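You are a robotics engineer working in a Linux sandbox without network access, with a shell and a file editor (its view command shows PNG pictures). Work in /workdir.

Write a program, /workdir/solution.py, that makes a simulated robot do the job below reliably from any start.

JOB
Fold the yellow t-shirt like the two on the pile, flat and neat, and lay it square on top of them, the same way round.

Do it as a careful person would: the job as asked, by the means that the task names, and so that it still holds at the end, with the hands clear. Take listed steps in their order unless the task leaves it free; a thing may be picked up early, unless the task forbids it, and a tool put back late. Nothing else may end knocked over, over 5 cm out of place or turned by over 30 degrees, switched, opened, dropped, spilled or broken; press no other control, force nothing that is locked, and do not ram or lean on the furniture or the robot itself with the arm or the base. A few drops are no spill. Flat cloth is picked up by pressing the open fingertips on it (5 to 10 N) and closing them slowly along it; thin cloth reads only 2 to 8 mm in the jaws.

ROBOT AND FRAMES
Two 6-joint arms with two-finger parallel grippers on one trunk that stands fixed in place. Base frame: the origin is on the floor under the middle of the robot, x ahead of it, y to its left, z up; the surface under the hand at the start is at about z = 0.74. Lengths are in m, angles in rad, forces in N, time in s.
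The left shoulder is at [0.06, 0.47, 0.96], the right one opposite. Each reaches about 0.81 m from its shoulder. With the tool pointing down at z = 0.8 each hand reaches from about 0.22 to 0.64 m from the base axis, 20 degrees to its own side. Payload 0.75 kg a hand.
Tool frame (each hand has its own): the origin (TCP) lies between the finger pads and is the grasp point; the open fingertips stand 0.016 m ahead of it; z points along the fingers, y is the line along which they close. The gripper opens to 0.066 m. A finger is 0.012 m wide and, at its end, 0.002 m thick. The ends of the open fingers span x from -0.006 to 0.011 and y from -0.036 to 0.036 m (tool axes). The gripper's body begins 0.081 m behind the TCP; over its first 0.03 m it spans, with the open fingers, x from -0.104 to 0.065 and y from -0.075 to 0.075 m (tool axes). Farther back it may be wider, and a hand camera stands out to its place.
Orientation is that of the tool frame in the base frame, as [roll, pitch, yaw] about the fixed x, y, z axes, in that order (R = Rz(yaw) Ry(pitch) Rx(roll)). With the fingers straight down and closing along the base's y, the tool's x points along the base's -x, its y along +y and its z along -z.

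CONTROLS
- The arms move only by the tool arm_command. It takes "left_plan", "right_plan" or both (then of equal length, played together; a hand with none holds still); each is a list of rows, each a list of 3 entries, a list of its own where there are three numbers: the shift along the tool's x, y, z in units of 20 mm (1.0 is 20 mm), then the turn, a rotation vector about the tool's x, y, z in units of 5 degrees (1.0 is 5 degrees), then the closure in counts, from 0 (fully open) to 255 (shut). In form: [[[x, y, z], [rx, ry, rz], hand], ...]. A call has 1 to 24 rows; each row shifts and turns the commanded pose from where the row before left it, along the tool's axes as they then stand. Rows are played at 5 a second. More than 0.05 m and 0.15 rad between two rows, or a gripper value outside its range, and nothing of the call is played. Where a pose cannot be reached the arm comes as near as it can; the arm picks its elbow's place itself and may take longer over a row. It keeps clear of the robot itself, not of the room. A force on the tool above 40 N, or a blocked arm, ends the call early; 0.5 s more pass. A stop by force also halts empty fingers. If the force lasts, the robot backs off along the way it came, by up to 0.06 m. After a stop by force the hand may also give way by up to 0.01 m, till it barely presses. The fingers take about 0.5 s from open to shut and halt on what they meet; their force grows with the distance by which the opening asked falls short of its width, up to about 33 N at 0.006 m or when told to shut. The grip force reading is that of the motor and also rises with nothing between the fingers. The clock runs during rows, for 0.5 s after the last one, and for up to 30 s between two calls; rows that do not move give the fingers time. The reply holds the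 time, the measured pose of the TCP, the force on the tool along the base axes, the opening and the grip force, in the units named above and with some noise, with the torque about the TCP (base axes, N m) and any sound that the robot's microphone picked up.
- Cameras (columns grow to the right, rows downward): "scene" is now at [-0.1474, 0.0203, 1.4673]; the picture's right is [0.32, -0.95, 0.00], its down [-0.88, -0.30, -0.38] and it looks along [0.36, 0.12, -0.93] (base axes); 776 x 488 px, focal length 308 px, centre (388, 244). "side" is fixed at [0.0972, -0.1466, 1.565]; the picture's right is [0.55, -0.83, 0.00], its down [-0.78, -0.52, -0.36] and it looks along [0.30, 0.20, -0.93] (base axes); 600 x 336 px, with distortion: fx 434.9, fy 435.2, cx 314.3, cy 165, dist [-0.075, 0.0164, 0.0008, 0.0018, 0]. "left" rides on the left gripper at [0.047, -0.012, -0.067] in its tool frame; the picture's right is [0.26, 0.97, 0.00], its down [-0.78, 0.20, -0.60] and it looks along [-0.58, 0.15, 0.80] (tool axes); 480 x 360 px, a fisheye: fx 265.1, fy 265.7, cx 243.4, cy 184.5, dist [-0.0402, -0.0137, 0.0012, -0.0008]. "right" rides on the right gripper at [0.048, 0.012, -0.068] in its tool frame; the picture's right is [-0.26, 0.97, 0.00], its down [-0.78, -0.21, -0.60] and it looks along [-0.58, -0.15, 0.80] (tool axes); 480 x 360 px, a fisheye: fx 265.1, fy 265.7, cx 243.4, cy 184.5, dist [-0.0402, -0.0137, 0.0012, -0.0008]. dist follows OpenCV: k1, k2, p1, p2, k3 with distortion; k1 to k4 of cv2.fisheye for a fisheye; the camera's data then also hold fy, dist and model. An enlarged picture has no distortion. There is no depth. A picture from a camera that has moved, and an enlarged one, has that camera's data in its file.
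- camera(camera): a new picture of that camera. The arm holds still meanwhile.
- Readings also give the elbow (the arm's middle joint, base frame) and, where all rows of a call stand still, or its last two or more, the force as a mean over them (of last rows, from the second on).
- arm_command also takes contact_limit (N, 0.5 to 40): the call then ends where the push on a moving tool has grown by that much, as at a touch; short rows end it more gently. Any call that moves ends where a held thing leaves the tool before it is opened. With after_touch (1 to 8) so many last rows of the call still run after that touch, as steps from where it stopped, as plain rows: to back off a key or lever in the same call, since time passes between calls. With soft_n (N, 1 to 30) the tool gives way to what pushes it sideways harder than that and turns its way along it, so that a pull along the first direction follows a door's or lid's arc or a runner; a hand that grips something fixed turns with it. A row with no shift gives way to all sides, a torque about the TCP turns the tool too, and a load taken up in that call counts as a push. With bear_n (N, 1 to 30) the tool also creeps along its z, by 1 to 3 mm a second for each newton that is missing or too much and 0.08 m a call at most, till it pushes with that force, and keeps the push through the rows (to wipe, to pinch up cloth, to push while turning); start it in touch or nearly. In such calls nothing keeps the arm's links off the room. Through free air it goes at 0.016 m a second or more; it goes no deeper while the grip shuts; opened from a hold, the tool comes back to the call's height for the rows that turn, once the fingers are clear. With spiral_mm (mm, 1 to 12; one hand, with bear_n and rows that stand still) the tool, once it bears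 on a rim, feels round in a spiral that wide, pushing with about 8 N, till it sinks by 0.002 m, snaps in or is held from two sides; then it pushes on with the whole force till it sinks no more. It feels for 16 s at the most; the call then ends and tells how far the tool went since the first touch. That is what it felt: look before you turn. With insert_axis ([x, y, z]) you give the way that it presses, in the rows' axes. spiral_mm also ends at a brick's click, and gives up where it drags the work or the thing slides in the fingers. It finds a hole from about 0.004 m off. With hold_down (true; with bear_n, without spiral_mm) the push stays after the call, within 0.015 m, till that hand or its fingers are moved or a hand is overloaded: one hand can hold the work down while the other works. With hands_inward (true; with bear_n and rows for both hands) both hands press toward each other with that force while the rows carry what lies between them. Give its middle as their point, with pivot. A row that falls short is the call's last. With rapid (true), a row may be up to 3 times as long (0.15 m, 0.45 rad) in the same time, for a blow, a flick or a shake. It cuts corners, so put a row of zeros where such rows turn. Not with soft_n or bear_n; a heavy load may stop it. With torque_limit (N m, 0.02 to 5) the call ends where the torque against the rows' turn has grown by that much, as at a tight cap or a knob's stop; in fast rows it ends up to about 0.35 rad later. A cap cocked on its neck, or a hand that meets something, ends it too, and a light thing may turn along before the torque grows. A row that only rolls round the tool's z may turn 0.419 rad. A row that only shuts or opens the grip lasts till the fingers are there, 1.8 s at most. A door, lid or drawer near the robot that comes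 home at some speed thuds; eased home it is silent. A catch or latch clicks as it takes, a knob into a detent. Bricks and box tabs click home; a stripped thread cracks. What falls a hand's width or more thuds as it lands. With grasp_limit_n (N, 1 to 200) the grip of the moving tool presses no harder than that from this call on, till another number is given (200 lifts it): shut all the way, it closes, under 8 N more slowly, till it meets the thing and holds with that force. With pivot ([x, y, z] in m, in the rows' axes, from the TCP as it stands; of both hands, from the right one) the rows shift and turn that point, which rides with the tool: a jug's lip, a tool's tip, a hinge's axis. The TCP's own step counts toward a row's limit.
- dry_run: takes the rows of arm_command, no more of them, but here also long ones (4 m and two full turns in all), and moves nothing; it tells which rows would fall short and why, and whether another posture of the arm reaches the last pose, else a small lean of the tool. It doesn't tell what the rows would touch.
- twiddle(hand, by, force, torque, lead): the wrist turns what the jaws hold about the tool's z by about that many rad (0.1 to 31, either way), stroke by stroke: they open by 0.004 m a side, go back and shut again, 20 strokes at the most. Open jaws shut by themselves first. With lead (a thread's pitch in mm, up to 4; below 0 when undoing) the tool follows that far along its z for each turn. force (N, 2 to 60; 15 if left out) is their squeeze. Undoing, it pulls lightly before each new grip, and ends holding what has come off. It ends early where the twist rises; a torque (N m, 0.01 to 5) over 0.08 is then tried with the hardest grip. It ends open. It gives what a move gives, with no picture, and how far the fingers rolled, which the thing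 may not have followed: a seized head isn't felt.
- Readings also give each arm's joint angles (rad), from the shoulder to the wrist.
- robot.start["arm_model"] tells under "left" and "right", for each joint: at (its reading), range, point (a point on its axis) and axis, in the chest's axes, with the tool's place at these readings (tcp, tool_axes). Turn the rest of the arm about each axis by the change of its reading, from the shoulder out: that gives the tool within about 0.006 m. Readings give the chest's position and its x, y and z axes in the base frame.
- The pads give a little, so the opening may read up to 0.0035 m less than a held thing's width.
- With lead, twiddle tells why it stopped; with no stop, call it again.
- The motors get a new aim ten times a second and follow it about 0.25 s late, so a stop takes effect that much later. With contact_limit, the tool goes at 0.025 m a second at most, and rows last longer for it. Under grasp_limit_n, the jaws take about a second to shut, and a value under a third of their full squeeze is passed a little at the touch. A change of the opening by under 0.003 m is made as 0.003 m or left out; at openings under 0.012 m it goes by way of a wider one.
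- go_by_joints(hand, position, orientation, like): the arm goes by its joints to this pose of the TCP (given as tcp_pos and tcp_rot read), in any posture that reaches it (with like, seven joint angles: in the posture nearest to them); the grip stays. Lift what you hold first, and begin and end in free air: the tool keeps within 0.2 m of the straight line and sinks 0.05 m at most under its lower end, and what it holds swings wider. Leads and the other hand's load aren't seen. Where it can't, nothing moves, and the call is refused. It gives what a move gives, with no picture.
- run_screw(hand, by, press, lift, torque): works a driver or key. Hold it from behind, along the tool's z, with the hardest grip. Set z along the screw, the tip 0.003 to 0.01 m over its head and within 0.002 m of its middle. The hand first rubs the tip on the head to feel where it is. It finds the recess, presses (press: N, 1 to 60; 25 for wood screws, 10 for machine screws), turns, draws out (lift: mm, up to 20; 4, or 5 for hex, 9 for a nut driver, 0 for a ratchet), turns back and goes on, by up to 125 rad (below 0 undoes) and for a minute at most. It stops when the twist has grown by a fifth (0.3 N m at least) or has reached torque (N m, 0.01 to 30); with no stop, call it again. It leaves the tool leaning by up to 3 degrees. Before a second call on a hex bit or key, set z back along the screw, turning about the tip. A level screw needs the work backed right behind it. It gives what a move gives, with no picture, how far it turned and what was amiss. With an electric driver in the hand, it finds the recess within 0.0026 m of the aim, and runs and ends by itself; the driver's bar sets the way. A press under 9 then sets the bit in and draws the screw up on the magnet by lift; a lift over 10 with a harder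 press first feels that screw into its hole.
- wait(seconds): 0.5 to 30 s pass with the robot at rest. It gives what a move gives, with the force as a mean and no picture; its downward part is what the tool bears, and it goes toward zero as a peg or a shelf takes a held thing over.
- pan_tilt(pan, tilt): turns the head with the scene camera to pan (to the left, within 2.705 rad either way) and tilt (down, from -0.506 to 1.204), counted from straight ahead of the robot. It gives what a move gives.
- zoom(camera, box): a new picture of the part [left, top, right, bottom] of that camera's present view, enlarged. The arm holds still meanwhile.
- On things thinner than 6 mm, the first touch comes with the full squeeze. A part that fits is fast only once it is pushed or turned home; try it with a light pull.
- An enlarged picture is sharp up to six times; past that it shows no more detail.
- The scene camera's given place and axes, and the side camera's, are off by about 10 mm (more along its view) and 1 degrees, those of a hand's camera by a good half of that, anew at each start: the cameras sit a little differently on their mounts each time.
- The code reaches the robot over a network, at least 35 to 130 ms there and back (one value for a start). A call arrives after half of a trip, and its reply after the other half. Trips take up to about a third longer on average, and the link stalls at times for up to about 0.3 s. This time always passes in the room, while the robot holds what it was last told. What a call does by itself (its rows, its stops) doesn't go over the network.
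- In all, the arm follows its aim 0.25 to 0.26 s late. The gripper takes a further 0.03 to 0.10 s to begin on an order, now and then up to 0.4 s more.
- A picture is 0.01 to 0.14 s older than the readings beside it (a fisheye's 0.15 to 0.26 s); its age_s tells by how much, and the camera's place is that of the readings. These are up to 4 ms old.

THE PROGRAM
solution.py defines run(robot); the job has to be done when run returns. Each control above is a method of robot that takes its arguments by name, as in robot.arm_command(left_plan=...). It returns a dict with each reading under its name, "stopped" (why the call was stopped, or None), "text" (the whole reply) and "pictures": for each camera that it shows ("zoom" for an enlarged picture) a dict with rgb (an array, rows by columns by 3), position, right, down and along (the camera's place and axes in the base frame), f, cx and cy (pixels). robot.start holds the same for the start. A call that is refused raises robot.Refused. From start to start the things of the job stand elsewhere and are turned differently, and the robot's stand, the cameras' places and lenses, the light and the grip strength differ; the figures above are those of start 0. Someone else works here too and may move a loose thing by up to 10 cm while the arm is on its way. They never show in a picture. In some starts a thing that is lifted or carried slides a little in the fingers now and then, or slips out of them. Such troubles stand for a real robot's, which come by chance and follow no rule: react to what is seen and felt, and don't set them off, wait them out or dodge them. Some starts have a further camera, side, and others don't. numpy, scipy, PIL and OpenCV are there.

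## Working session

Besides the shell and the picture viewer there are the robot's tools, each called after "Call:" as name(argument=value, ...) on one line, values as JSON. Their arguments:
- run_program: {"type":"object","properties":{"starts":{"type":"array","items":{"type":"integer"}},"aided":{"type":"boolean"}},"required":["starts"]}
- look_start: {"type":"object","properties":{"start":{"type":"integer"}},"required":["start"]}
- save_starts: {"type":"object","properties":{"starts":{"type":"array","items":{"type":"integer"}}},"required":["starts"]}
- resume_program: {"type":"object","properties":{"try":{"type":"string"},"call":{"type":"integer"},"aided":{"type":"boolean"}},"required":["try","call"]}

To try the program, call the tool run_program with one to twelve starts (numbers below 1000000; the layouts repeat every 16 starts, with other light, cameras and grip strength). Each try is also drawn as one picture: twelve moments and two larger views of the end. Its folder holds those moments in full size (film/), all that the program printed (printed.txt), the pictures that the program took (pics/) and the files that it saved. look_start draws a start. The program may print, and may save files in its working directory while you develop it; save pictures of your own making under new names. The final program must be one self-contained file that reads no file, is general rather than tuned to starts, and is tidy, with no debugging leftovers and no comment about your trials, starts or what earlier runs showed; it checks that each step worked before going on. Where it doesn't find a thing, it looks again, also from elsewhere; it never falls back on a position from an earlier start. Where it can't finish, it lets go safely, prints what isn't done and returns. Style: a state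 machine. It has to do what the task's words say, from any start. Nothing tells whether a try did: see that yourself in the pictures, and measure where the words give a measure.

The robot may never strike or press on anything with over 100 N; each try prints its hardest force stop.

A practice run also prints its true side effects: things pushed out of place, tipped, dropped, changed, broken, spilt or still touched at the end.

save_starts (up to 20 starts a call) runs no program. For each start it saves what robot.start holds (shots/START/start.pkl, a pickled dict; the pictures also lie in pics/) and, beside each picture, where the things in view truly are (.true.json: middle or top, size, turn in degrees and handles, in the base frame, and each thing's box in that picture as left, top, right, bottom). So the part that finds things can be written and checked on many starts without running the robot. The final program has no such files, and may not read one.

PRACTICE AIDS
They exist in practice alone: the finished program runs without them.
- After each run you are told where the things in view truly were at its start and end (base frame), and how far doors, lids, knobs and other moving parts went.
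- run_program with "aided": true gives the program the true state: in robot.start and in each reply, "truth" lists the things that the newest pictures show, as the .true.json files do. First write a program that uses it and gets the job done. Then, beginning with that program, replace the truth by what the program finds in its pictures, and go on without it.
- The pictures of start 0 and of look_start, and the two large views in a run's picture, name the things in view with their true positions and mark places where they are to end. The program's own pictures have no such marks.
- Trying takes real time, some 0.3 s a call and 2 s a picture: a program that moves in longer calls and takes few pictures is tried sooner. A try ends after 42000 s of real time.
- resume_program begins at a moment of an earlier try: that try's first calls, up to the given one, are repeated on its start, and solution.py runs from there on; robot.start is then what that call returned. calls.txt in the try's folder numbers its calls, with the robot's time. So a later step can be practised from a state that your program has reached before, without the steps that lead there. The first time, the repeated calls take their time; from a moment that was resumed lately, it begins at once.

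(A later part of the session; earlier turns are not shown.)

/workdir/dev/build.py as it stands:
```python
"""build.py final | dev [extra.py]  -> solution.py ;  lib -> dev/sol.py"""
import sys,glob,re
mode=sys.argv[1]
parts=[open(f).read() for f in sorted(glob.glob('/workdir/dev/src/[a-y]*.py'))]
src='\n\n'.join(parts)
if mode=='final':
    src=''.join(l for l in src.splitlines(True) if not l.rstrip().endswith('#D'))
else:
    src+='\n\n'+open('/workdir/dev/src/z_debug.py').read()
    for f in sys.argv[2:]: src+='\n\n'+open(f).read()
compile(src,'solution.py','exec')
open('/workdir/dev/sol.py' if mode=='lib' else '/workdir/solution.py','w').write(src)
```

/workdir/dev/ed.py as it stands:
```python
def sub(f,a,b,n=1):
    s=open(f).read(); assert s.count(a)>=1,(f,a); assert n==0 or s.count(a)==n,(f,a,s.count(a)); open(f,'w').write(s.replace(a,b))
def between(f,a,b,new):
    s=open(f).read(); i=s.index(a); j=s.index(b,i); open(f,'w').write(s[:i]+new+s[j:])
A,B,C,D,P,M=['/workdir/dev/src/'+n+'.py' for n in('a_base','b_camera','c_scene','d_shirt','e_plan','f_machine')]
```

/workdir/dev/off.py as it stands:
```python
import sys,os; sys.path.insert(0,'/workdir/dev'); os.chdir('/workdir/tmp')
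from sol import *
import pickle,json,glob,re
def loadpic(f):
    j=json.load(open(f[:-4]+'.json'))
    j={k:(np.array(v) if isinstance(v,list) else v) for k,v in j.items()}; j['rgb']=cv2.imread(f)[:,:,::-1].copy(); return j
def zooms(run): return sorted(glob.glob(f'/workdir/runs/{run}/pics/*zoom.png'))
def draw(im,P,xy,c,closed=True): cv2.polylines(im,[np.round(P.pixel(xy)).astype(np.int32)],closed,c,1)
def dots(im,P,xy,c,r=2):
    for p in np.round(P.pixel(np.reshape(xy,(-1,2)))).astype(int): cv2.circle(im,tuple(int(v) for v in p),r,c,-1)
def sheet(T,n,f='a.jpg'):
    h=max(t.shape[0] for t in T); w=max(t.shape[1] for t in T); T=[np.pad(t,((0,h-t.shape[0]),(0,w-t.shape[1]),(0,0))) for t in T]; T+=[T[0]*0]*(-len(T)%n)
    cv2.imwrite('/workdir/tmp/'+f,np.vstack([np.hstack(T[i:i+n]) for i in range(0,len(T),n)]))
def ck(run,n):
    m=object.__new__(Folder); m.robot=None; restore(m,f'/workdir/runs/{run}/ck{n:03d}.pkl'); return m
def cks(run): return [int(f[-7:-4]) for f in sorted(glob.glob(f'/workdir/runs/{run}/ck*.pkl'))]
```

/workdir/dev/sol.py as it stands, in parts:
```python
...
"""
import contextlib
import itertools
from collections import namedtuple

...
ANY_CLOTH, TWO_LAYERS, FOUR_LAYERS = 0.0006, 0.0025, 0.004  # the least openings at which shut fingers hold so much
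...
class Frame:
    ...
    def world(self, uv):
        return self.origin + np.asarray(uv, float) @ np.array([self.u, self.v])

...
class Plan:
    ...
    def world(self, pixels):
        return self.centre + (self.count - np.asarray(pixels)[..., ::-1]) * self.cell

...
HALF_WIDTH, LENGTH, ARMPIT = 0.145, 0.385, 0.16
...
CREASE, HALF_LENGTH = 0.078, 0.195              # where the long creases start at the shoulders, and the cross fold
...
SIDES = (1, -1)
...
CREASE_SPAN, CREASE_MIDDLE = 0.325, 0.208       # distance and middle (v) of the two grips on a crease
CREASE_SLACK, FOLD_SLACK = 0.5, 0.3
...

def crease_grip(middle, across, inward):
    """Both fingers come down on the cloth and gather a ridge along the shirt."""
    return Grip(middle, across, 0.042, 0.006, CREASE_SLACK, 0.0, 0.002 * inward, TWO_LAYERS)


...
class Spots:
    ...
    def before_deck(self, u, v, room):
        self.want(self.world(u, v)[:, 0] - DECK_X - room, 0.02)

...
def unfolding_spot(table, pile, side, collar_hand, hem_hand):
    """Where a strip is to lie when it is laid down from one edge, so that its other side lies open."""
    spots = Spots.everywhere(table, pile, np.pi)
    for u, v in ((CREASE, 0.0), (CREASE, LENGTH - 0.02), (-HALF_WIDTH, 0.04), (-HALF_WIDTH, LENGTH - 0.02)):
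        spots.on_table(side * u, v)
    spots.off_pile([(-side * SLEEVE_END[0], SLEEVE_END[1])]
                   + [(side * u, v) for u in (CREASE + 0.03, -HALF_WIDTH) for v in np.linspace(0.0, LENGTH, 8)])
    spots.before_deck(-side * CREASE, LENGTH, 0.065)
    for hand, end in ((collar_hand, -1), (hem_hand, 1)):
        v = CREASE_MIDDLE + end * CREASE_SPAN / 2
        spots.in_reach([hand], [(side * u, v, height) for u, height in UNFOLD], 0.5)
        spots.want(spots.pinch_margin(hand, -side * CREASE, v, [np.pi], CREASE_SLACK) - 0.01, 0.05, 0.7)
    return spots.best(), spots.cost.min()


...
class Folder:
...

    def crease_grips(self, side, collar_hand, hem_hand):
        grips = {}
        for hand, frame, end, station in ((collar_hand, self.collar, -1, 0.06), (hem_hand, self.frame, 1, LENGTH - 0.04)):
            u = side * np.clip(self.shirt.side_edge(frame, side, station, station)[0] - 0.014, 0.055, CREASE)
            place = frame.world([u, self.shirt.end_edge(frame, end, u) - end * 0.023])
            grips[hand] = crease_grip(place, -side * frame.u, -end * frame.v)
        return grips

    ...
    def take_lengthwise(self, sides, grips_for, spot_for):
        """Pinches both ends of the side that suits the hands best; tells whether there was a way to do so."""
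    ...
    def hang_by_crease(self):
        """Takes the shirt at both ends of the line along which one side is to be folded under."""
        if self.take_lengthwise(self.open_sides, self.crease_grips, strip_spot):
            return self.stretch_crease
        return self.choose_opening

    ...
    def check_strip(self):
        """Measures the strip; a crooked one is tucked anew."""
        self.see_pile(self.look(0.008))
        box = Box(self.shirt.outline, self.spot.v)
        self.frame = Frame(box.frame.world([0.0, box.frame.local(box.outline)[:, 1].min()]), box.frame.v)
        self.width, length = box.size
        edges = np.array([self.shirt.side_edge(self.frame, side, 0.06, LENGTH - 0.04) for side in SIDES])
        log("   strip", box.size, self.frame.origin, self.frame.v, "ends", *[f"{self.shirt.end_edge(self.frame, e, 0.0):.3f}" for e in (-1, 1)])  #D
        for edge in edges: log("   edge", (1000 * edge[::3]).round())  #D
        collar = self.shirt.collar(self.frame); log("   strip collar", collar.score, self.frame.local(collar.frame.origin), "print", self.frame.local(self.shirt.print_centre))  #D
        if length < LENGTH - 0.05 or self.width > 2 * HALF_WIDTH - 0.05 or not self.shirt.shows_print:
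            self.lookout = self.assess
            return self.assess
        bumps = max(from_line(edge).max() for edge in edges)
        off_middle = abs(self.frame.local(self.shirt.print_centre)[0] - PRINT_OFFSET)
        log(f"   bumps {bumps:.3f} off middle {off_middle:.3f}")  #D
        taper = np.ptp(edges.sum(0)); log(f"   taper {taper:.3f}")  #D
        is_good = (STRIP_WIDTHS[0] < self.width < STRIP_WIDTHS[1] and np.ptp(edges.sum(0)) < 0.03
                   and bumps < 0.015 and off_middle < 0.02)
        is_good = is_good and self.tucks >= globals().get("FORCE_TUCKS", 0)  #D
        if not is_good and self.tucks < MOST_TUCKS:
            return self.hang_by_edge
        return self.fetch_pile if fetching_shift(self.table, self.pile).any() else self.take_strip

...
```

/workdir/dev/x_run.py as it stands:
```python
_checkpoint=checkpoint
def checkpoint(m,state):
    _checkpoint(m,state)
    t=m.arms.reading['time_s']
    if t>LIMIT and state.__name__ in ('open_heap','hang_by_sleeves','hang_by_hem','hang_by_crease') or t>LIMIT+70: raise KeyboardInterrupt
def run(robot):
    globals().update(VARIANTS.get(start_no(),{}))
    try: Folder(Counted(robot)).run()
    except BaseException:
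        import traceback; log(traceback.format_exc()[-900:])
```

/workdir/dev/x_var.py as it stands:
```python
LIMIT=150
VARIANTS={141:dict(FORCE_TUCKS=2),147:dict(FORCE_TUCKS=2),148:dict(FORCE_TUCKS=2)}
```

View /workdir/tmp/a.jpg

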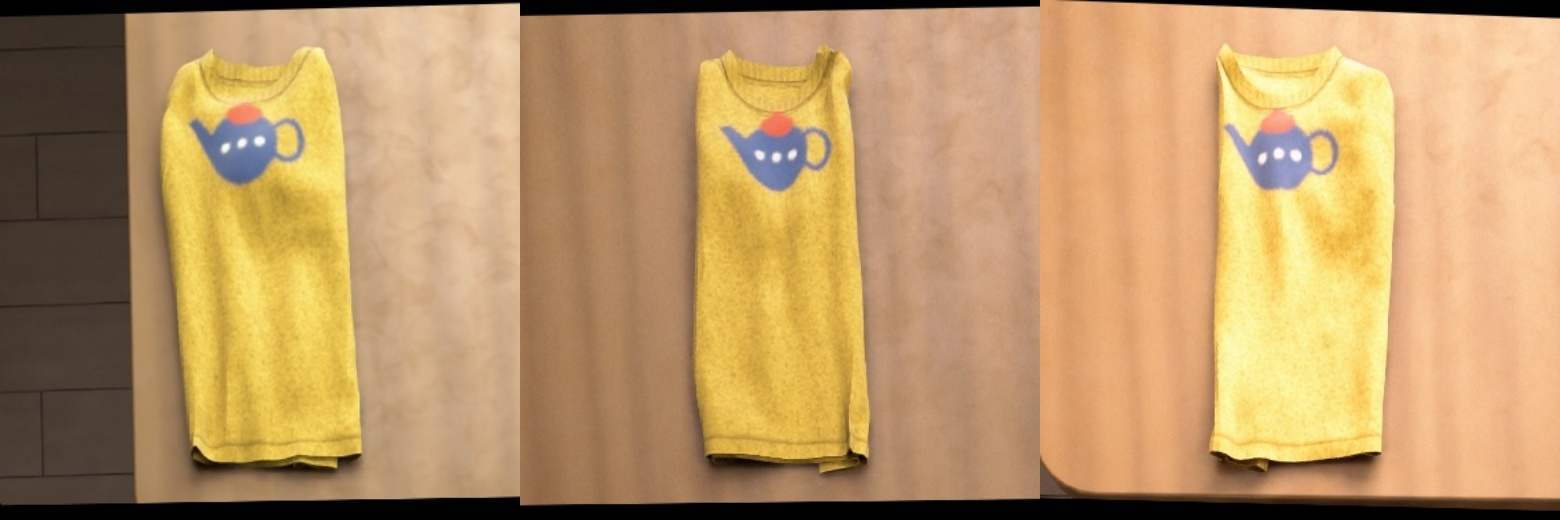

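```bash
cd /workdir; grep -h "camera\|collar\|  hem\|bumps" runs/054_start145/log.txt | head -8 | cut -c1-220; cd dev; python3 build.py lib x_par.py; cat creases.py | head -40; grep -h "strip collar" ../runs/054_*/log.txt ../runs/042_*/log.txt | cut -c1-120
```

```text
   camera 4 [-0.001 -0.001  0.006  0.018 -0.002 -0.016 -0.004 -0.004  0.004  0.004] cost 3.4 worst 1.6 mm
   hem 0.43 area 0.031 print False frame [0.457 0.28 ] [-0.241 -0.97 ]
   hem 0.96 area 0.089 print True frame [0.717 0.098] [-0.98 -0.2 ]
   collar 0.0105 at [0.025 0.083] [-0.98 -0.2 ]
   strip collar 0.011800153055919284 [-0.016  0.003] print [-0.024  0.108]
   bumps 0.001 off middle 0.020
   side [65. 66. 66. 67. 68. 69. 69. 70. 70. 70. 71. 71. 71.] collar 0.009151935332312025 [0.002 0.007] area 0.07647890582272376
   hem 0.70 area 0.076 print True frame [ 0.492 -0.149] [0.01 1.  ]
import glob,re,sys
for r in sys.argv[1:]:
  for d in sorted(glob.glob(f'/workdir/runs/{r}_*')):
    L=open(d+'/log.txt').read()
    i=L.find('STATE hang_by_crease')
    if i<0: continue
    j=L.find('STATE stretch_crease',i); k=L.find('   edge',j)
    if j<0 or k<0: continue
    seg=L[i:j]; moves=[l for l in seg.splitlines() if l.startswith('  . ')]
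    after=[l for l in L[j:].splitlines() if l.startswith('  . ')][0]
    o=re.findall(r'o=([\d.]+)',after); first=re.findall(r'o=([\d.]+)',moves[2]) if len(moves)>2 else ''
    F=re.findall(r'F\[ *(-?\d+) +(-?\d+) +(-?\d+)\]',moves[1]); z=re.findall(r'(0\.7\d*) *\] lag',moves[1])
    e=[re.findall(r'-?\d+',l) for l in L[k:].splitlines()[:2]]
    pin=re.findall(r'fingers \[[^\]]*?(-0\.\d+) *\]',seg)
    w=re.findall(r'strip \[([\d.]+)',L[j:])[0]; pr=re.findall(r'strip collar.*?\[ *(-?[\d.]+).*print \[ *(-?[\d.]+)',L[j:])
    print(d.split('/')[-1].replace('start',''),'first',first,'held',o,'z',z,'Fz',[f[2] for f in F],'R' if 'RETRY' in seg else '','w',w,'held side',e[0][0],e[0][4],e[0][-1],'far',e[1][0],e[1][4],e[1][-1],pr[:1])
   strip collar 0.009103485211793893 [0.012 0.006] print [0.006 0.096]
   strip collar 0.009008058933512492 [0.013 0.006] print [0.007 0.096]
   strip collar 0.008883612027790191 [-0.     0.005] print [-0.006  0.101]
   strip collar 0.0106061416136895 [-0.001  0.002] print [-0.006  0.103]
   strip collar 0.008973045151504601 [0.002 0.002] print [-0.002  0.105]
   strip collar 0.011800153055919284 [-0.016  0.003] print [-0.024  0.108]
   strip collar 0.007581493047101292 [0.022 0.001] print [0.003 0.1  ]
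   strip collar 0.00999131942873177 [-0.006  0.002] print [-0.008  0.092]
   strip collar 0.010632529130181902 [0.009 0.009] print [0.004 0.095]
   strip collar 0.00653993156924506 [0.015 0.007] print [0.011 0.102]
   strip collar 0.008390430594849561 [-0.007  0.001] print [-0.012  0.099]
   strip collar 0.008348635332581648 [-0.008  0.001] print [-0.013  0.099]
   strip collar 0.00826532559891748 [0.016 0.002] print [-0.001  0.094]
   strip collar 0.008130903286132802 [0.024 0.004] print [-0.011  0.085]
   strip collar 0.008450924843191878 [0.019 0.003] print [-0.001  0.095]
   strip collar 0.008349211568806705 [0.019 0.002] print [-0.001  0.095]
   strip collar 0.009068065060599222 [0.018 0.007] print [0.005 0.114]
   strip collar 0.009004713048362452 [0.017 0.007] print [0.005 0.113]
   strip collar 0.010166215615328461 [-0.004  0.001] print [-0.008  0.096]
   strip collar 0.008428184132116497 [0.017 0.001] print [-0.003  0.094]
   strip collar 0.009757241273974093 [0.019 0.001] print [0.  0.1]
   strip collar 0.009400958868352436 [0.016 0.006] print [-0.006  0.106]
   strip collar 0.008691570440644295 [-0.027  0.005] print [-0.029  0.101]
   strip collar 0.008875554396289367 [-0.001  0.008] print [-0.028  0.1  ]
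   strip collar 0.007666881962358702 [-0.01   0.015] print [-0.022  0.108]
   strip collar 0.007822739561336433 [-0.01   0.014] print [-0.022  0.107]
   strip collar 0.009085250850212499 [0.019 0.002] print [-0.006  0.091]
   strip collar 0.008692427436902113 [0.023 0.004] print [0.007 0.094]
   strip collar 0.010309209167913745 [0.022 0.   ] print [0.012 0.095]
```

```bash
cd /workdir/dev; python3 - <<'EOF'
from off import *
T=[]
for run,n in (('054_start145',30),('054_start143',30),('054_start149',30),('054_start150',30)):
    m=ck(run,n); P=m.shirt.plan; im=P.rgb[:,:,::-1].copy()
    for f,c in ((m.collar,(255,0,0)),(m.frame,(0,0,255))):
        draw(im,P,f.world([[0,0],[0,.385]]),c,False)
    for s in SIDES:
        g=m.crease_grips(s,'left','right')
        dots(im,P,[x.meet for x in g.values()],(0,0,0),3)
    T.append(cv2.resize(im,(480,480)))
sheet(T,4)
EOF
```

```text
(no output)
```

View /workdir/tmp/a.jpg

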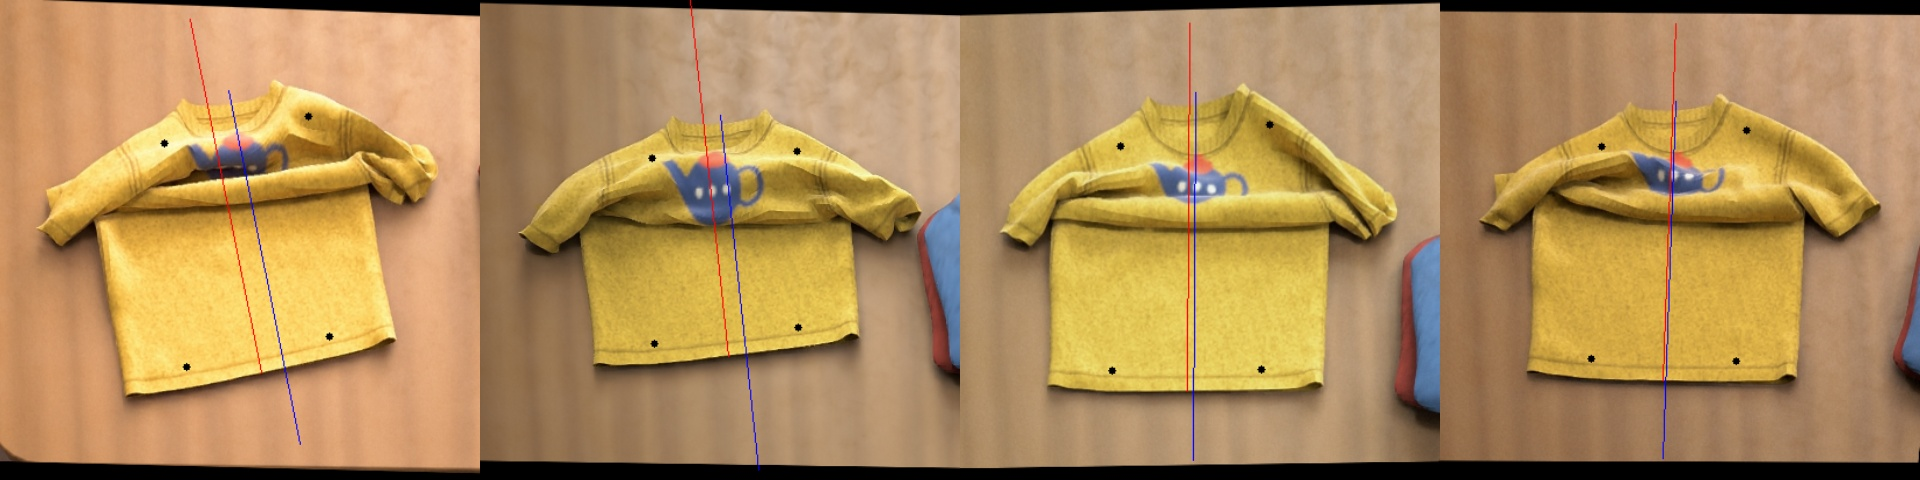

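```bash
cd /workdir/dev; python3 creases.py 038 039 042 054 057 058 059 | cut -c1-210; cat hv.py | head -50
```

```text
038_101 first ['2.7', '3.4'] held ['2.7', '3.4'] z ['0.745', '0.746'] Fz ['10', '9']  w 0.149 held side 73 71 74 far 58 70 72 [('0.011', '-0.009')]
038_103 first ['4.0', '3.8'] held ['3.8', '4.0'] z ['0.745', '0.743'] Fz ['10', '6']  w 0.174 held side 76 78 88 far 82 84 88 [('0.017', '0.007')]
038_105 first ['4.6', '2.9'] held ['4.6', '2.9'] z ['0.749', '0.745'] Fz ['11', '10']  w 0.161 held side 78 80 81 far 76 80 80 [('0.015', '-0.004')]
038_107 first ['3.6', '3.2'] held ['3.6', '3.2'] z ['0.745', '0.747'] Fz ['8', '10']  w 0.15 held side 72 70 75 far 70 72 74 [('-0.003', '-0.01')]
038_108 first ['4.7', '1.8'] held ['4.7', '1.8'] z ['0.746', '0.745'] Fz ['10', '7']  w 0.166 held side 76 80 82 far 59 80 79 [('0.021', '0.002')]
038_109 first ['3.0', '3.5'] held ['3.0', '3.5'] z ['0.742', '0.743'] Fz ['7', '8']  w 0.154 held side 75 76 77 far 75 75 75 [('-0.013', '-0.01')]
038_110 first ['4.6', '3.5'] held ['4.6', '3.5'] z ['0.747', '0.747'] Fz ['9', '10']  w 0.155 held side 72 72 79 far 66 71 79 [('0.014', '-0.002')]
038_96 first ['4.0', '3.4'] held ['4.0', '3.2'] z ['0.742', '0.74'] Fz ['6', '7']  w 0.162 held side 80 77 82 far 76 81 81 [('0.016', '-0.003')]
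038_97 first ['2.1', '3.9'] held ['2.1', '3.9'] z ['0.748', '0.746'] Fz ['9', '10']  w 0.149 held side 74 71 76 far 69 70 75 [('-0.016', '-0.006')]
038_98 first ['3.2', '3.2'] held ['3.2', '3.2'] z ['0.744', '0.75'] Fz ['6', '10']  w 0.162 held side 79 81 82 far 73 80 77 [('0.02', '0.')]
038_99 first ['3.8', '3.3'] held ['3.8', '3.3'] z ['0.746', '0.748'] Fz ['9', '12']  w 0.157 held side 68 74 80 far 68 75 81 [('-0.004', '-0.006')]
039_111 first ['3.4', '3.1'] held ['3.4', '3.1'] z ['0.745', '0.748'] Fz ['8', '6']  w 0.167 held side 78 83 83 far 70 82 81 [('0.026', '0.004')]
039_113 first ['4.2', '3.4'] held ['3.4', '4.0'] z ['0.747', '0.741'] Fz ['10', '6']  w 0.175 held side 76 82 83 far 86 82 100 [('-0.001', '-0.013')]
039_114 first ['3.8', '4.3'] held ['3.8', '4.3'] z ['0.744', '0.749'] Fz ['7', '11']  w 0.174 held side 82 88 79 far 83 86 84 [('0.016', '-0.002')]
039_115 first ['2.9', '4.1'] held ['2.9', '4.1'] z ['0.746', '0.748'] Fz ['10', '10']  w 0.162 held side 73 78 82 far 66 68 82 [('0.011', '0.003')]
039_116 first ['4.0', '3.6'] held ['4.0', '3.6'] z ['0.748', '0.748'] Fz ['10', '13']  w 0.154 held side 78 75 77 far 68 77 74 [('0.014', '-0.006')]
039_117 first ['3.6', '4.5'] held ['3.6', '4.6'] z ['0.745', '0.746'] Fz ['8', '10']  w 0.155 held side 78 74 76 far 73 77 76 [('0.008', '-0.001')]
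039_118 first ['4.3', '3.0'] held ['4.3', '3.0'] z ['0.746', '0.746'] Fz ['10', '8']  w 0.165 held side 80 83 81 far 74 77 84 [('0.018', '0.006')]
039_119 first ['3.1', '3.5'] held ['3.5', '3.1'] z ['0.745', '0.745'] Fz ['10', '8']  w 0.159 held side 69 73 82 far 67 76 76 [('-0.001', '0.004')]
039_120 first ['4.3', '2.2'] held ['4.3', '2.2'] z ['0.747', '0.748'] Fz ['10', '10']  w 0.151 held side 69 73 76 far 74 71 77 [('0.002', '-0.001')]
039_121 first ['4.0', '2.9'] held ['4.0', '2.9'] z ['0.749', '0.746'] Fz ['10', '8']  w 0.154 held side 70 71 76 far 67 74 78 [('0.003', '0.001')]
042_123 first ['4.3', '3.8'] held ['4.2', '3.8'] z ['0.744', '0.747'] Fz ['6', '10']  w 0.159 held side 80 77 78 far 75 79 76 [('0.019', '-0.001')]
042_124 first ['4.1', '1.9'] held ['4.1', '1.9'] z ['0.745', '0.746'] Fz ['7', '8']  w 0.177 held side 87 82 89 far 85 87 46 [('0.018', '0.005')]
042_125 first ['3.4', '4.0'] held ['3.4', '4.0'] z ['0.742', '0.743'] Fz ['7', '7']  w 0.162 held side 80 79 82 far 74 76 82 [('-0.004', '-0.008')]
042_126 first ['4.5', '2.9'] held ['4.5', '2.9'] z ['0.747', '0.747'] Fz ['8', '9']  w 0.152 held side 75 75 75 far 71 77 74 [('0.017', '-0.003')]
042_127 first ['3.6', '3.2'] held ['3.6', '3.2'] z ['0.745', '0.748'] Fz ['7', '8']  w 0.178 held side 82 86 88 far 74 86 89 [('0.019', '0.')]
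042_128 first ['3.5', '3.1'] held ['3.5', '3.1'] z ['0.742', '0.741'] Fz ['6', '6']  w 0.164 held side 83 82 78 far 77 82 79 [('0.016', '-0.006')]
042_129 first ['0.0', '3.1'] held ['1.7', '3.1'] z ['0.747', '0.745'] Fz ['8', '11'] R w 0.154 held side 69 65 79 far 71 74 77 [('-0.027', '-0.029')]
042_130 first ['3.3', '3.0'] held ['3.3', '3.0'] z ['0.745', '0.749'] Fz ['4', '9']  w 0.168 held side 83 82 84 far 81 83 84 [('0.019', '-0.006')]
042_131 first ['3.1', '3.1'] held ['3.1', '3.1'] z ['0.746', '0.748'] Fz ['8', '11']  w 0.172 held side 81 85 86 far 76 80 87 [('0.023', '0.007')]
042_134 first ['2.9', '4.8'] held ['2.9', '4.8'] z ['0.746', '0.746'] Fz ['8', '9']  w 0.166 held side 81 83 82 far 76 83 80 [('0.022', '0.012')]
054_140 first ['3.5', '1.9'] held ['3.5', '1.9'] z ['0.745', '0.747'] Fz ['12', '10']  w 0.173 held side 80 83 87 far 82 87 61 [('0.012', '0.006')]
054_141 first ['4.3', '3.7'] held ['4.3', '3.7'] z ['0.742', '0.743'] Fz ['8', '6']  w 0.173 held side 78 82 87 far 75 78 88 [('-0.', '-0.006')]
054_143 first ['4.7', '3.1'] held ['4.7', '3.1'] z ['0.745', '0.746'] Fz ['8', '10']  w 0.169 held side 80 84 84 far 72 78 85 [('0.002', '-0.002')]
054_145 first ['2.2', '3.3'] held ['2.2', '3.3'] z ['0.744', '0.746'] Fz ['5', '11']  w 0.157 held side 78 80 76 far 75 74 78 [('-0.016', '-0.024')]
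054_146 first ['3.6', '3.4'] held ['3.6', '3.4'] z ['0.743', '0.748'] Fz ['8', '9']  w 0.164 held side 81 81 81 far 80 81 82 [('0.022', '0.003')]
054_147 first ['3.1', '4.5'] held ['3.1', '4.5'] z ['0.746', '0.747'] Fz ['8', '9']  w 0.159 held side 73 77 80 far 72 79 77 [('-0.006', '-0.008')]
054_148 first ['3.3', '3.3'] held ['3.3', '3.3'] z ['0.746', '0.747'] Fz ['8', '11']  w 0.159 held side 74 77 80 far 73 80 78 [('0.015', '0.011')]
054_149 first ['4.0', '3.4'] held ['4.0', '3.4'] z ['0.745', '0.746'] Fz ['9', '9']  w 0.157 held side 78 79 76 far 79 78 76 [('-0.007', '-0.012')]
054_150 first ['3.3', '4.0'] held ['3.3', '4.0'] z ['0.746', '0.744'] Fz ['9', '9']  w 0.17 held side 84 85 79 far 86 85 81 [('0.016', '-0.001')]
054_151 first ['3.9', '2.3'] held ['3.9', '2.3'] z ['0.747', '0.744'] Fz ['8', '11']  w 0.187 held side 89 97 40 far 91 93 91 [('0.024', '-0.011')]
057_151 first ['3.9', '2.3'] held ['3.9', '3.1'] z ['0.746', '0.745'] Fz ['8', '11'] R w 0.163 held side 81 81 81 far 79 79 75 [('0.019', '-0.011')]
058_140 first ['3.8', '1.9'] held ['3.8', '5.4'] z ['0.745', '0.747'] Fz ['12', '9'] R w 0.159 held side 68 74 80 far 75 77 80 [('-0.012', '-0.005')]
059_145 first ['3.0', '3.7'] held ['3.0', '3.7'] z ['0.743', '0.746'] Fz ['4', '10']  w 0.163 held side 80 82 76 far 80 79 80 [('-0.025', '-0.026')]
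"""hv.py RUN state [size]: hand views before each pinch, redrawn from above, with the scene camera's outline"""
from off import *
def fish(p,P):
    q=(P-np.asarray(p['position']))@np.array([p['right'],p['down'],p['along']]).T
    r=np.hypot(q[...,0],q[...,1]); th=np.arctan2(r,q[...,2]); k=p['dist']; td=th*(1+k[0]*th**2+k[1]*th**4+k[2]*th**6+k[3]*th**8)
    return np.stack([p['cx']+p['f']*q[...,0]/r*td,p['cy']+p.get('fy',p['f'])*q[...,1]/r*td],-1).astype(np.float32)
if __name__=='__main__':
  T=[]
  for d in sorted(sum([glob.glob(f'/workdir/runs/{r}' if '_' in r else f'/workdir/runs/{r}_*') for r in sys.argv[1].split(',')],[])):
    for f in sorted(glob.glob(d+'/hv*.pkl')):
        h=pickle.load(open(f,'rb'))
        if sys.argv[2] not in h['state']: continue
        for hand,(p,(tip,rot,o),off) in h['views'].items():
            c=tip[:2]; st=(110-np.arange(220))*.0007; xy=np.stack(np.meshgrid(c[0]+st,c[1]+st,indexing='ij'),-1)
            px=fish(p,np.dstack([xy-off[:2],np.full((220,220),TABLE_Z+.005)])); im=cv2.remap(p['rgb'],px[...,0],px[...,1],cv2.INTER_LINEAR)[:,:,::-1].copy()
            q=np.round((110-(h['outline']-c)/.0007)[:,::-1]).astype(np.int32); cv2.polylines(im,[q],True,(0,0,255),1); cv2.circle(im,(110,110),3,(255,0,0),1)
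            cv2.putText(im,d.split('start')[-1]+' '+hand[0]+' '+f[-7:-4],(3,13),0,.45,(255,255,255),1); T.append(im)
  sheet(T,8)
```

```bash
cd /workdir/dev; python3 - <<'EOF'
from ed import *
sub(M,'''np.ptp(edges.sum(0)) < 0.03
                   and bumps < 0.015 and off_middle < 0.02)''','''np.ptp(edges.sum(0)) < 0.035
                   and bumps < 0.015 and off_middle < 0.025)''')
sub(P,'''    spots.before_deck(-side * CREASE, LENGTH, 0.065)
    for hand, end in ((collar_hand, -1), (hem_hand, 1)):
        v = CREASE_MIDDLE + end * CREASE_SPAN / 2''','''    spots.before_deck(-side * CREASE, LENGTH, 0.115)
    for hand, end in ((collar_hand, -1), (hem_hand, 1)):
        v = CREASE_MIDDLE + end * CREASE_SPAN / 2''')
sub(M,'''        if self.take_lengthwise(self.open_sides, self.crease_grips, strip_spot):
            return self.stretch_crease
        return self.choose_opening''','''        for slack in (CREASE_SLACK, 1.0, 1.5):
            if self.take_lengthwise(self.open_sides, functools.partial(self.crease_grips, slack), strip_spot):
                return self.stretch_crease
        return self.choose_opening if self.open_sides == SIDES else self.assess''')
sub(M,'def crease_grips(self, side, collar_hand, hem_hand):','def crease_grips(self, slack, side, collar_hand, hem_hand):')
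sub(M,'crease_grip(place, -side * frame.u, -end * frame.v)','crease_grip(place, -side * frame.u, -end * frame.v, slack)')
sub(P,'def crease_grip(middle, across, inward):','def crease_grip(middle, across, inward, slack):')
sub(P,'0.006, CREASE_SLACK, 0.0, 0.002 * inward, TWO_LAYERS)','0.006, slack, 0.0, 0.002 * inward, TWO_LAYERS)')
sub(A,'import contextlib\n','import contextlib\nimport functools\n')
EOF
echo 'LIMIT=150
VARIANTS={}' > x_var.py; python3 build.py lib x_par.py; timeout 300 python3 mock.py 3 10 2>&1 | tail; cd ..; ls runs | grep -c . ; ls runs | awk -F'start' '{ if ($2%16==10) print }'
```

```text
The shirt lies folded on the pile.
3 t=117 reach 0.0000 gap -0.001 lay_op assess hang_b stretc tuck_s check_ take_s lay_on flatte check_ finish {} [0.65 0.11] [-1.  0.]
open_heap failed: the shirt lies out of reach
10 t=20 reach 0.0482 gap 0.081 recove {} [0. 0.] [1. 0.]
198
005_start10
039_start122
```

```bash
cd /workdir; cp -r dev/src dev/src_060; python3 dev/build.py dev dev/x_par.py dev/x_var.py dev/x_run.py
```

```text
(no output)
```

Call:
run_program(starts=[152,153,154,155,156,157,158,159,160,161,162,163])

```text
start 152: the program ran to its end; ended at 138 s after 104 calls; force stops 11, the hardest at 57 N; side effects: none; picture: runs/060_start152/film.png
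truly, at the start (base frame, m): yellow t-shirt middle [0.36, 0.118, 0.763], its own corners (two of the hem, then the upper outer ends) [[0.277, 0.079, 0.742], [0.359, 0.038, 0.755], [0.434, 0.045, 0.752], [0.302, 0.209, 0.741]], the middle of its top edge [0.472, 0.11, 0.755], 24% lying open; folded blue t-shirt middle [0.418, -0.145, 0.77], turned -108.0 degrees; folded red t-shirt middle [0.422, -0.142, 0.75], turned -111.0 degrees
truly, at the end (base frame, m): yellow t-shirt middle [0.359, 0.119, 0.763], its own corners (two of the hem, then the upper outer ends) [[0.277, 0.079, 0.742], [0.36, 0.038, 0.756], [0.444, 0.052, 0.746], [0.294, 0.205, 0.741]], the middle of its top edge [0.472, 0.111, 0.755], 24% lying open
open_heap failed: stopped in row 3 (left hand): the force on the tool passed its limit at 47 N (the readings are from after the stop); the commanded pose is now the measured one
open_heap failed: stopped in row 3 (left hand): the force on the tool passed its limit at 52 N (the readings are from after the stop); the commanded pose is now the measured one
open_heap failed: stopped in row 3 (left hand): the force on the tool passed its limit at 56 N (the readings are from after the stop); the commanded pose is now the measured one
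open_heap failed: stopped in row 3 (left hand): the force on the tool passed its limit at 48 N (the readings are from after the stop); the commanded pose is now the measured one
open_heap failed: stopped in row 3 (left hand): the force on the tool passed its limit at 54 N (the readings are from after the stop); the commanded pose is now the measured one
open_heap failed: stopped in row 3 (left hand): the force on the tool passed its limit at 57 N (the readings are from after the stop); the commanded pose is now the measured one
open_heap failed: stopped in row 3 (left hand): the force on the tool passed its limit at 48 N (the readings are from after the stop); the commanded pose is now the measured one
open_heap failed: stopped in row 3 (left hand): the force on the tool passed its limit at 52 N (the readings are from after the stop); the commanded pose is now the measured one
Not done: the shirt is not folded.

start 153: the program ran to its end; ended at 117 s after 80 calls; force stops 0; side effects: none; picture: runs/060_start153/film.png
truly, at the start (base frame, m): yellow t-shirt middle [0.379, -0.071, 0.763], its own corners (two of the hem, then the upper outer ends) [[0.293, -0.102, 0.742], [0.37, -0.151, 0.755], [0.445, -0.151, 0.752], [0.331, 0.025, 0.741]], the middle of its top edge [0.489, -0.091, 0.755], 24% lying open; folded blue t-shirt middle [0.375, -0.293, 0.77], turned -79.0 degrees; folded red t-shirt middle [0.379, -0.283, 0.75], turned -81.0 degrees
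truly, at the end (base frame, m): yellow t-shirt middle [0.362, -0.288, 0.795], its own corners (two of the hem, then the upper outer ends) [[0.404, -0.252, 0.786], [0.459, -0.338, 0.785], [0.403, -0.239, 0.8], [0.392, -0.289, 0.795]], the middle of its top edge [0.466, -0.279, 0.782], 30% lying open; folded blue t-shirt middle [0.375, -0.293, 0.77], turned -79.0 degrees; folded red t-shirt middle [0.379, -0.283, 0.75], turned -81.0 degrees
The shirt lies folded on the pile.

start 154: the program ran to its end; ended at 159 s after 105 calls; force stops 7, the hardest at 56 N; side effects: none; picture: runs/060_start154/film.png
truly, at the start (base frame, m): yellow t-shirt middle [0.506, -0.108, 0.763], its own corners (two of the hem, then the upper outer ends) [[0.456, -0.032, 0.742], [0.426, -0.118, 0.755], [0.444, -0.191, 0.751], [0.589, -0.039, 0.741]], the middle of its top edge [0.513, -0.22, 0.755], 24% lying open; folded blue t-shirt middle [0.356, -0.332, 0.77], turned -130.0 degrees; folded red t-shirt middle [0.365, -0.331, 0.75], turned -133.0 degrees
truly, at the end (base frame, m): yellow t-shirt middle [0.563, -0.082, 0.755], its own corners (two of the hem, then the upper outer ends) [[0.498, 0.04, 0.742], [0.503, -0.042, 0.741], [0.603, -0.141, 0.741], [0.598, -0.111, 0.741]], the middle of its top edge [0.675, -0.235, 0.75], 39% lying open; folded blue t-shirt middle [0.356, -0.332, 0.77], turned -130.0 degrees; folded red t-shirt middle [0.365, -0.331, 0.75], turned -133.0 degrees
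spread failed: stopped in row 1 (left hand): the held thing left the tool; the commanded pose is now the measured one
open_heap failed: stopped in row 3 (left hand): the force on the tool passed its limit at 54 N (the readings are from after the stop); the commanded pose is now the measured one
open_heap failed: stopped in row 3 (left hand): the force on the tool passed its limit at 49 N (the readings are from after the stop); the commanded pose is now the measured one
open_heap failed: stopped in row 3 (left hand): the force on the tool passed its limit at 50 N (the readings are from after the stop); the commanded pose is now the measured one
open_heap failed: stopped in row 3 (left hand): the force on the tool passed its limit at 56 N (the readings are from after the stop); the commanded pose is now the measured one
open_heap failed: stopped in row 3 (left hand): the force on the tool passed its limit at 47 N (the readings are from after the stop); the commanded pose is now the measured one
open_heap failed: stopped in row 3 (left hand): the force on the tool passed its limit at 49 N (the readings are from after the stop); the commanded pose is now the measured one
open_heap failed: stopped in row 3 (left hand): the force on the tool passed its limit at 47 N (the readings are from after the stop); the commanded pose is now the measured one
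Not done: the shirt is not folded.

start 155: the program ran to its end; ended at 131 s after 87 calls; force stops 1, the hardest at 46 N; side effects: none; picture: runs/060_start155/film.png
truly, at the start (base frame, m): yellow t-shirt middle [0.419, 0.001, 0.763], its own corners (two of the hem, then the upper outer ends) [[0.33, 0.018, 0.742], [0.371, -0.063, 0.755], [0.435, -0.102, 0.752], [0.428, 0.108, 0.741]], the middle of its top edge [0.504, -0.073, 0.755], 24% lying open; folded blue t-shirt middle [0.34, -0.284, 0.77], turned -104.0 degrees; folded red t-shirt middle [0.344, -0.281, 0.75], turned -106.0 degrees
truly, at the end (base frame, m): yellow t-shirt middle [0.331, -0.272, 0.793], its own corners (two of the hem, then the upper outer ends) [[0.383, -0.254, 0.786], [0.343, -0.359, 0.787], [0.379, -0.297, 0.794], [0.384, -0.287, 0.782]], the middle of its top edge [0.444, -0.289, 0.782], 34% lying open; folded blue t-shirt middle [0.347, -0.285, 0.77], turned -105.0 degrees; folded red t-shirt middle [0.351, -0.288, 0.75], turned -106.0 degrees
Not done: the folded shirt does not lie square on the pile.

start 156: the program ran to its end; ended at 132 s after 85 calls; force stops 0; side effects: none; picture: runs/060_start156/film.png
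truly, at the start (base frame, m): yellow t-shirt middle [0.398, 0.009, 0.763], its own corners (two of the hem, then the upper outer ends) [[0.308, 0.024, 0.742], [0.352, -0.057, 0.755], [0.418, -0.093, 0.752], [0.403, 0.117, 0.741]], the middle of its top edge [0.486, -0.062, 0.755], 24% lying open; folded blue t-shirt middle [0.447, -0.284, 0.77], turned -83.0 degrees; folded red t-shirt middle [0.452, -0.275, 0.75], turned -85.0 degrees
truly, at the end (base frame, m): yellow t-shirt middle [0.44, -0.306, 0.795], its own corners (two of the hem, then the upper outer ends) [[0.5, -0.268, 0.793], [0.511, -0.322, 0.789], [0.47, -0.265, 0.798], [0.488, -0.317, 0.803]], the middle of its top edge [0.536, -0.291, 0.782], 27% lying open; folded blue t-shirt middle [0.449, -0.306, 0.77], turned -78.0 degrees; folded red t-shirt middle [0.455, -0.301, 0.75], turned -81.0 degrees
The shirt lies folded on the pile.

start 157: the program ran to its end; ended at 125 s after 97 calls; force stops 8, the hardest at 58 N; side effects: none; picture: runs/060_start157/film.png
truly, at the start (base frame, m): yellow t-shirt middle [0.327, 0.021, 0.763], its own corners (two of the hem, then the upper outer ends) [[0.236, 0.013, 0.742], [0.298, -0.055, 0.755], [0.37, -0.074, 0.752], [0.305, 0.126, 0.741]], the middle of its top edge [0.429, -0.027, 0.755], 24% lying open; folded blue t-shirt middle [0.348, -0.272, 0.77], turned -72.0 degrees; folded red t-shirt middle [0.351, -0.261, 0.75], turned -75.0 degrees
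truly, at the end (base frame, m): yellow t-shirt middle [0.327, 0.02, 0.763], its own corners (two of the hem, then the upper outer ends) [[0.236, 0.013, 0.742], [0.298, -0.055, 0.755], [0.382, -0.075, 0.741], [0.305, 0.126, 0.741]], the middle of its top edge [0.429, -0.028, 0.755], 24% lying open; folded blue t-shirt middle [0.348, -0.272, 0.77], turned -72.0 degrees; folded red t-shirt middle [0.351, -0.261, 0.75], turned -75.0 degrees
open_heap failed: stopped in row 3 (left hand): the force on the tool passed its limit at 50 N (the readings are from after the stop); the commanded pose is now the measured one
open_heap failed: stopped in row 3 (left hand): the force on the tool passed its limit at 58 N (the readings are from after the stop); the commanded pose is now the measured one
open_heap failed: stopped in row 3 (left hand): the force on the tool passed its limit at 54 N (the readings are from after the stop); the commanded pose is now the measured one
open_heap failed: stopped in row 3 (left hand): the force on the tool passed its limit at 54 N (the readings are from after the stop); the commanded pose is now the measured one
open_heap failed: stopped in row 3 (left hand): the force on the tool passed its limit at 52 N (the readings are from after the stop); the commanded pose is now the measured one
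open_heap failed: stopped in row 3 (left hand): the force on the tool passed its limit at 51 N (the readings are from after the stop); the commanded pose is now the measured one
open_heap failed: stopped in row 3 (left hand): the force on the tool passed its limit at 53 N (the readings are from after the stop); the commanded pose is now the measured one
open_heap failed: stopped in row 3 (left hand): the force on the tool passed its limit at 53 N (the readings are from after the stop); the commanded pose is now the measured one
Not done: the shirt is not folded.

start 158: the program ran to its end; ended at 113 s after 80 calls; force stops 1, the hardest at 55 N; side effects: none; picture: runs/060_start158/film.png
truly, at the start (base frame, m): yellow t-shirt middle [0.432, -0.044, 0.763], its own corners (two of the hem, then the upper outer ends) [[0.341, -0.05, 0.742], [0.401, -0.119, 0.755], [0.471, -0.138, 0.753], [0.413, 0.062, 0.741]], the middle of its top edge [0.532, -0.094, 0.755], 23% lying open; folded blue t-shirt middle [0.449, -0.237, 0.77], turned -83.0 degrees; folded red t-shirt middle [0.455, -0.228, 0.75], turned -85.0 degrees
truly, at the end (base frame, m): yellow t-shirt middle [0.445, -0.226, 0.795], its own corners (two of the hem, then the upper outer ends) [[0.52, -0.188, 0.788], [0.527, -0.244, 0.791], [0.475, -0.171, 0.802], [0.497, -0.236, 0.79]], the middle of its top edge [0.545, -0.221, 0.782], 28% lying open; folded blue t-shirt middle [0.449, -0.237, 0.77], turned -83.0 degrees; folded red t-shirt middle [0.455, -0.228, 0.75], turned -85.0 degrees
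The shirt lies folded on the pile.

start 159: the program ran to its end; ended at 104 s after 72 calls; force stops 0; side effects: none; picture: runs/060_start159/film.png
truly, at the start (base frame, m): yellow t-shirt middle [0.399, 0.097, 0.763], its own corners (two of the hem, then the upper outer ends) [[0.309, 0.112, 0.742], [0.353, 0.031, 0.755], [0.419, -0.005, 0.752], [0.404, 0.205, 0.741]], the middle of its top edge [0.487, 0.027, 0.755], 24% lying open; folded blue t-shirt middle [0.439, -0.136, 0.77], turned -84.0 degrees; folded red t-shirt middle [0.444, -0.128, 0.75], turned -86.0 degrees
truly, at the end (base frame, m): yellow t-shirt middle [0.419, -0.156, 0.793], its own corners (two of the hem, then the upper outer ends) [[0.485, -0.104, 0.788], [0.493, -0.186, 0.789], [0.453, -0.115, 0.798], [0.477, -0.17, 0.789]], the middle of its top edge [0.527, -0.153, 0.782], 30% lying open
The shirt lies folded on the pile.

start 160: the program ran to its end; ended at 167 s after 112 calls; force stops 2, the hardest at 57 N; side effects: none; picture: runs/060_start160/film.png
truly, at the start (base frame, m): yellow t-shirt middle [0.369, -0.062, 0.763], its own corners (two of the hem, then the upper outer ends) [[0.282, -0.093, 0.742], [0.359, -0.142, 0.755], [0.434, -0.143, 0.752], [0.322, 0.035, 0.741]], the middle of its top edge [0.479, -0.083, 0.755], 24% lying open; folded blue t-shirt middle [0.355, -0.246, 0.77], turned -97.0 degrees; folded red t-shirt middle [0.36, -0.241, 0.75], turned -100.0 degrees
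truly, at the end (base frame, m): yellow t-shirt middle [0.488, 0.19, 0.752], its own corners (two of the hem, then the upper outer ends) [[0.478, -0.067, 0.753], [0.51, 0.154, 0.745], [0.449, 0.371, 0.717], [0.502, 0.157, 0.741]], the middle of its top edge [0.462, 0.275, 0.783], 34% lying open; folded blue t-shirt middle [0.355, -0.246, 0.77], turned -97.0 degrees; folded red t-shirt middle [0.36, -0.241, 0.75], turned -100.0 degrees
stretch_crease failed: stopped in row 6 (right hand): the held thing left the tool; the commanded pose is now the measured one

start 161: the program ran to its end; ended at 118 s after 97 calls; force stops 8, the hardest at 54 N; side effects: none; picture: runs/060_start161/film.png
truly, at the start (base frame, m): yellow t-shirt middle [0.421, -0.038, 0.763], its own corners (two of the hem, then the upper outer ends) [[0.33, -0.032, 0.742], [0.38, -0.108, 0.755], [0.449, -0.139, 0.752], [0.416, 0.069, 0.741]], the middle of its top edge [0.514, -0.102, 0.755], 23% lying open; folded blue t-shirt middle [0.505, -0.319, 0.77], turned -74.0 degrees; folded red t-shirt middle [0.509, -0.309, 0.75], turned -77.0 degrees
truly, at the end (base frame, m): yellow t-shirt middle [0.42, -0.036, 0.763], its own corners (two of the hem, then the upper outer ends) [[0.33, -0.032, 0.742], [0.382, -0.107, 0.756], [0.467, -0.138, 0.742], [0.411, 0.071, 0.741]], the middle of its top edge [0.515, -0.098, 0.756], 24% lying open; folded blue t-shirt middle [0.505, -0.319, 0.77], turned -74.0 degrees; folded red t-shirt middle [0.509, -0.309, 0.75], turned -77.0 degrees
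open_heap failed: stopped in row 3 (left hand): the force on the tool passed its limit at 40 N (the readings are from after the stop); the commanded pose is now the measured one
open_heap failed: stopped in row 3 (left hand): the force on the tool passed its limit at 48 N (the readings are from after the stop); the commanded pose is now the measured one
open_heap failed: stopped in row 3 (left hand): the force on the tool passed its limit at 54 N (the readings are from after the stop); the commanded pose is now the measured one
open_heap failed: stopped in row 3 (left hand): the force on the tool passed its limit at 51 N (the readings are from after the stop); the commanded pose is now the measured one
open_heap failed: stopped in row 3 (left hand): the force on the tool passed its limit at 52 N (the readings are from after the stop); the commanded pose is now the measured one
open_heap failed: stopped in row 3 (left hand): the force on the tool passed its limit at 52 N (the readings are from after the stop); the commanded pose is now the measured one
open_heap failed: stopped in row 3 (left hand): the force on the tool passed its limit at 48 N (the readings are from after the stop); the commanded pose is now the measured one
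open_heap failed: stopped in row 3 (left hand): the force on the tool passed its limit at 54 N (the readings are from after the stop); the commanded pose is now the measured one
Not done: the shirt is not folded.

start 162: the program ran to its end; ended at 107 s after 73 calls; force stops 1, the hardest at 46 N; side effects: none; picture: runs/060_start162/film.png
truly, at the start (base frame, m): yellow t-shirt middle [0.468, 0.116, 0.763], its own corners (two of the hem, then the upper outer ends) [[0.377, 0.11, 0.742], [0.437, 0.041, 0.755], [0.509, 0.02, 0.752], [0.449, 0.222, 0.741]], the middle of its top edge [0.568, 0.066, 0.755], 24% lying open; folded blue t-shirt middle [0.538, -0.18, 0.77], turned -74.0 degrees; folded red t-shirt middle [0.541, -0.17, 0.75], turned -77.0 degrees
truly, at the end (base frame, m): yellow t-shirt middle [0.528, -0.171, 0.794], its own corners (two of the hem, then the upper outer ends) [[0.553, -0.083, 0.786], [0.603, -0.226, 0.787], [0.579, -0.125, 0.791], [0.576, -0.162, 0.785]], the middle of its top edge [0.629, -0.128, 0.778], 32% lying open
Not done: the folded shirt does not lie square on the pile.

start 163: the program ran to its end; ended at 98 s after 69 calls; force stops 0; side effects: none; picture: runs/060_start163/film.png
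truly, at the start (base frame, m): yellow t-shirt middle [0.335, 0.007, 0.763], its own corners (two of the hem, then the upper outer ends) [[0.244, 0.0, 0.742], [0.305, -0.068, 0.755], [0.377, -0.089, 0.752], [0.315, 0.112, 0.741]], the middle of its top edge [0.436, -0.042, 0.755], 24% lying open; folded blue t-shirt middle [0.345, -0.295, 0.77], turned -80.0 degrees; folded red t-shirt middle [0.349, -0.286, 0.75], turned -83.0 degrees
truly, at the end (base frame, m): yellow t-shirt middle [0.334, -0.289, 0.794], its own corners (two of the hem, then the upper outer ends) [[0.391, -0.239, 0.787], [0.404, -0.313, 0.794], [0.4, -0.24, 0.789], [0.369, -0.31, 0.799]], the middle of its top edge [0.437, -0.267, 0.782], 30% lying open; folded blue t-shirt middle [0.345, -0.295, 0.77], turned -80.0 degrees; folded red t-shirt middle [0.349, -0.286, 0.75], turned -83.0 degrees
The shirt lies folded on the pile.
```

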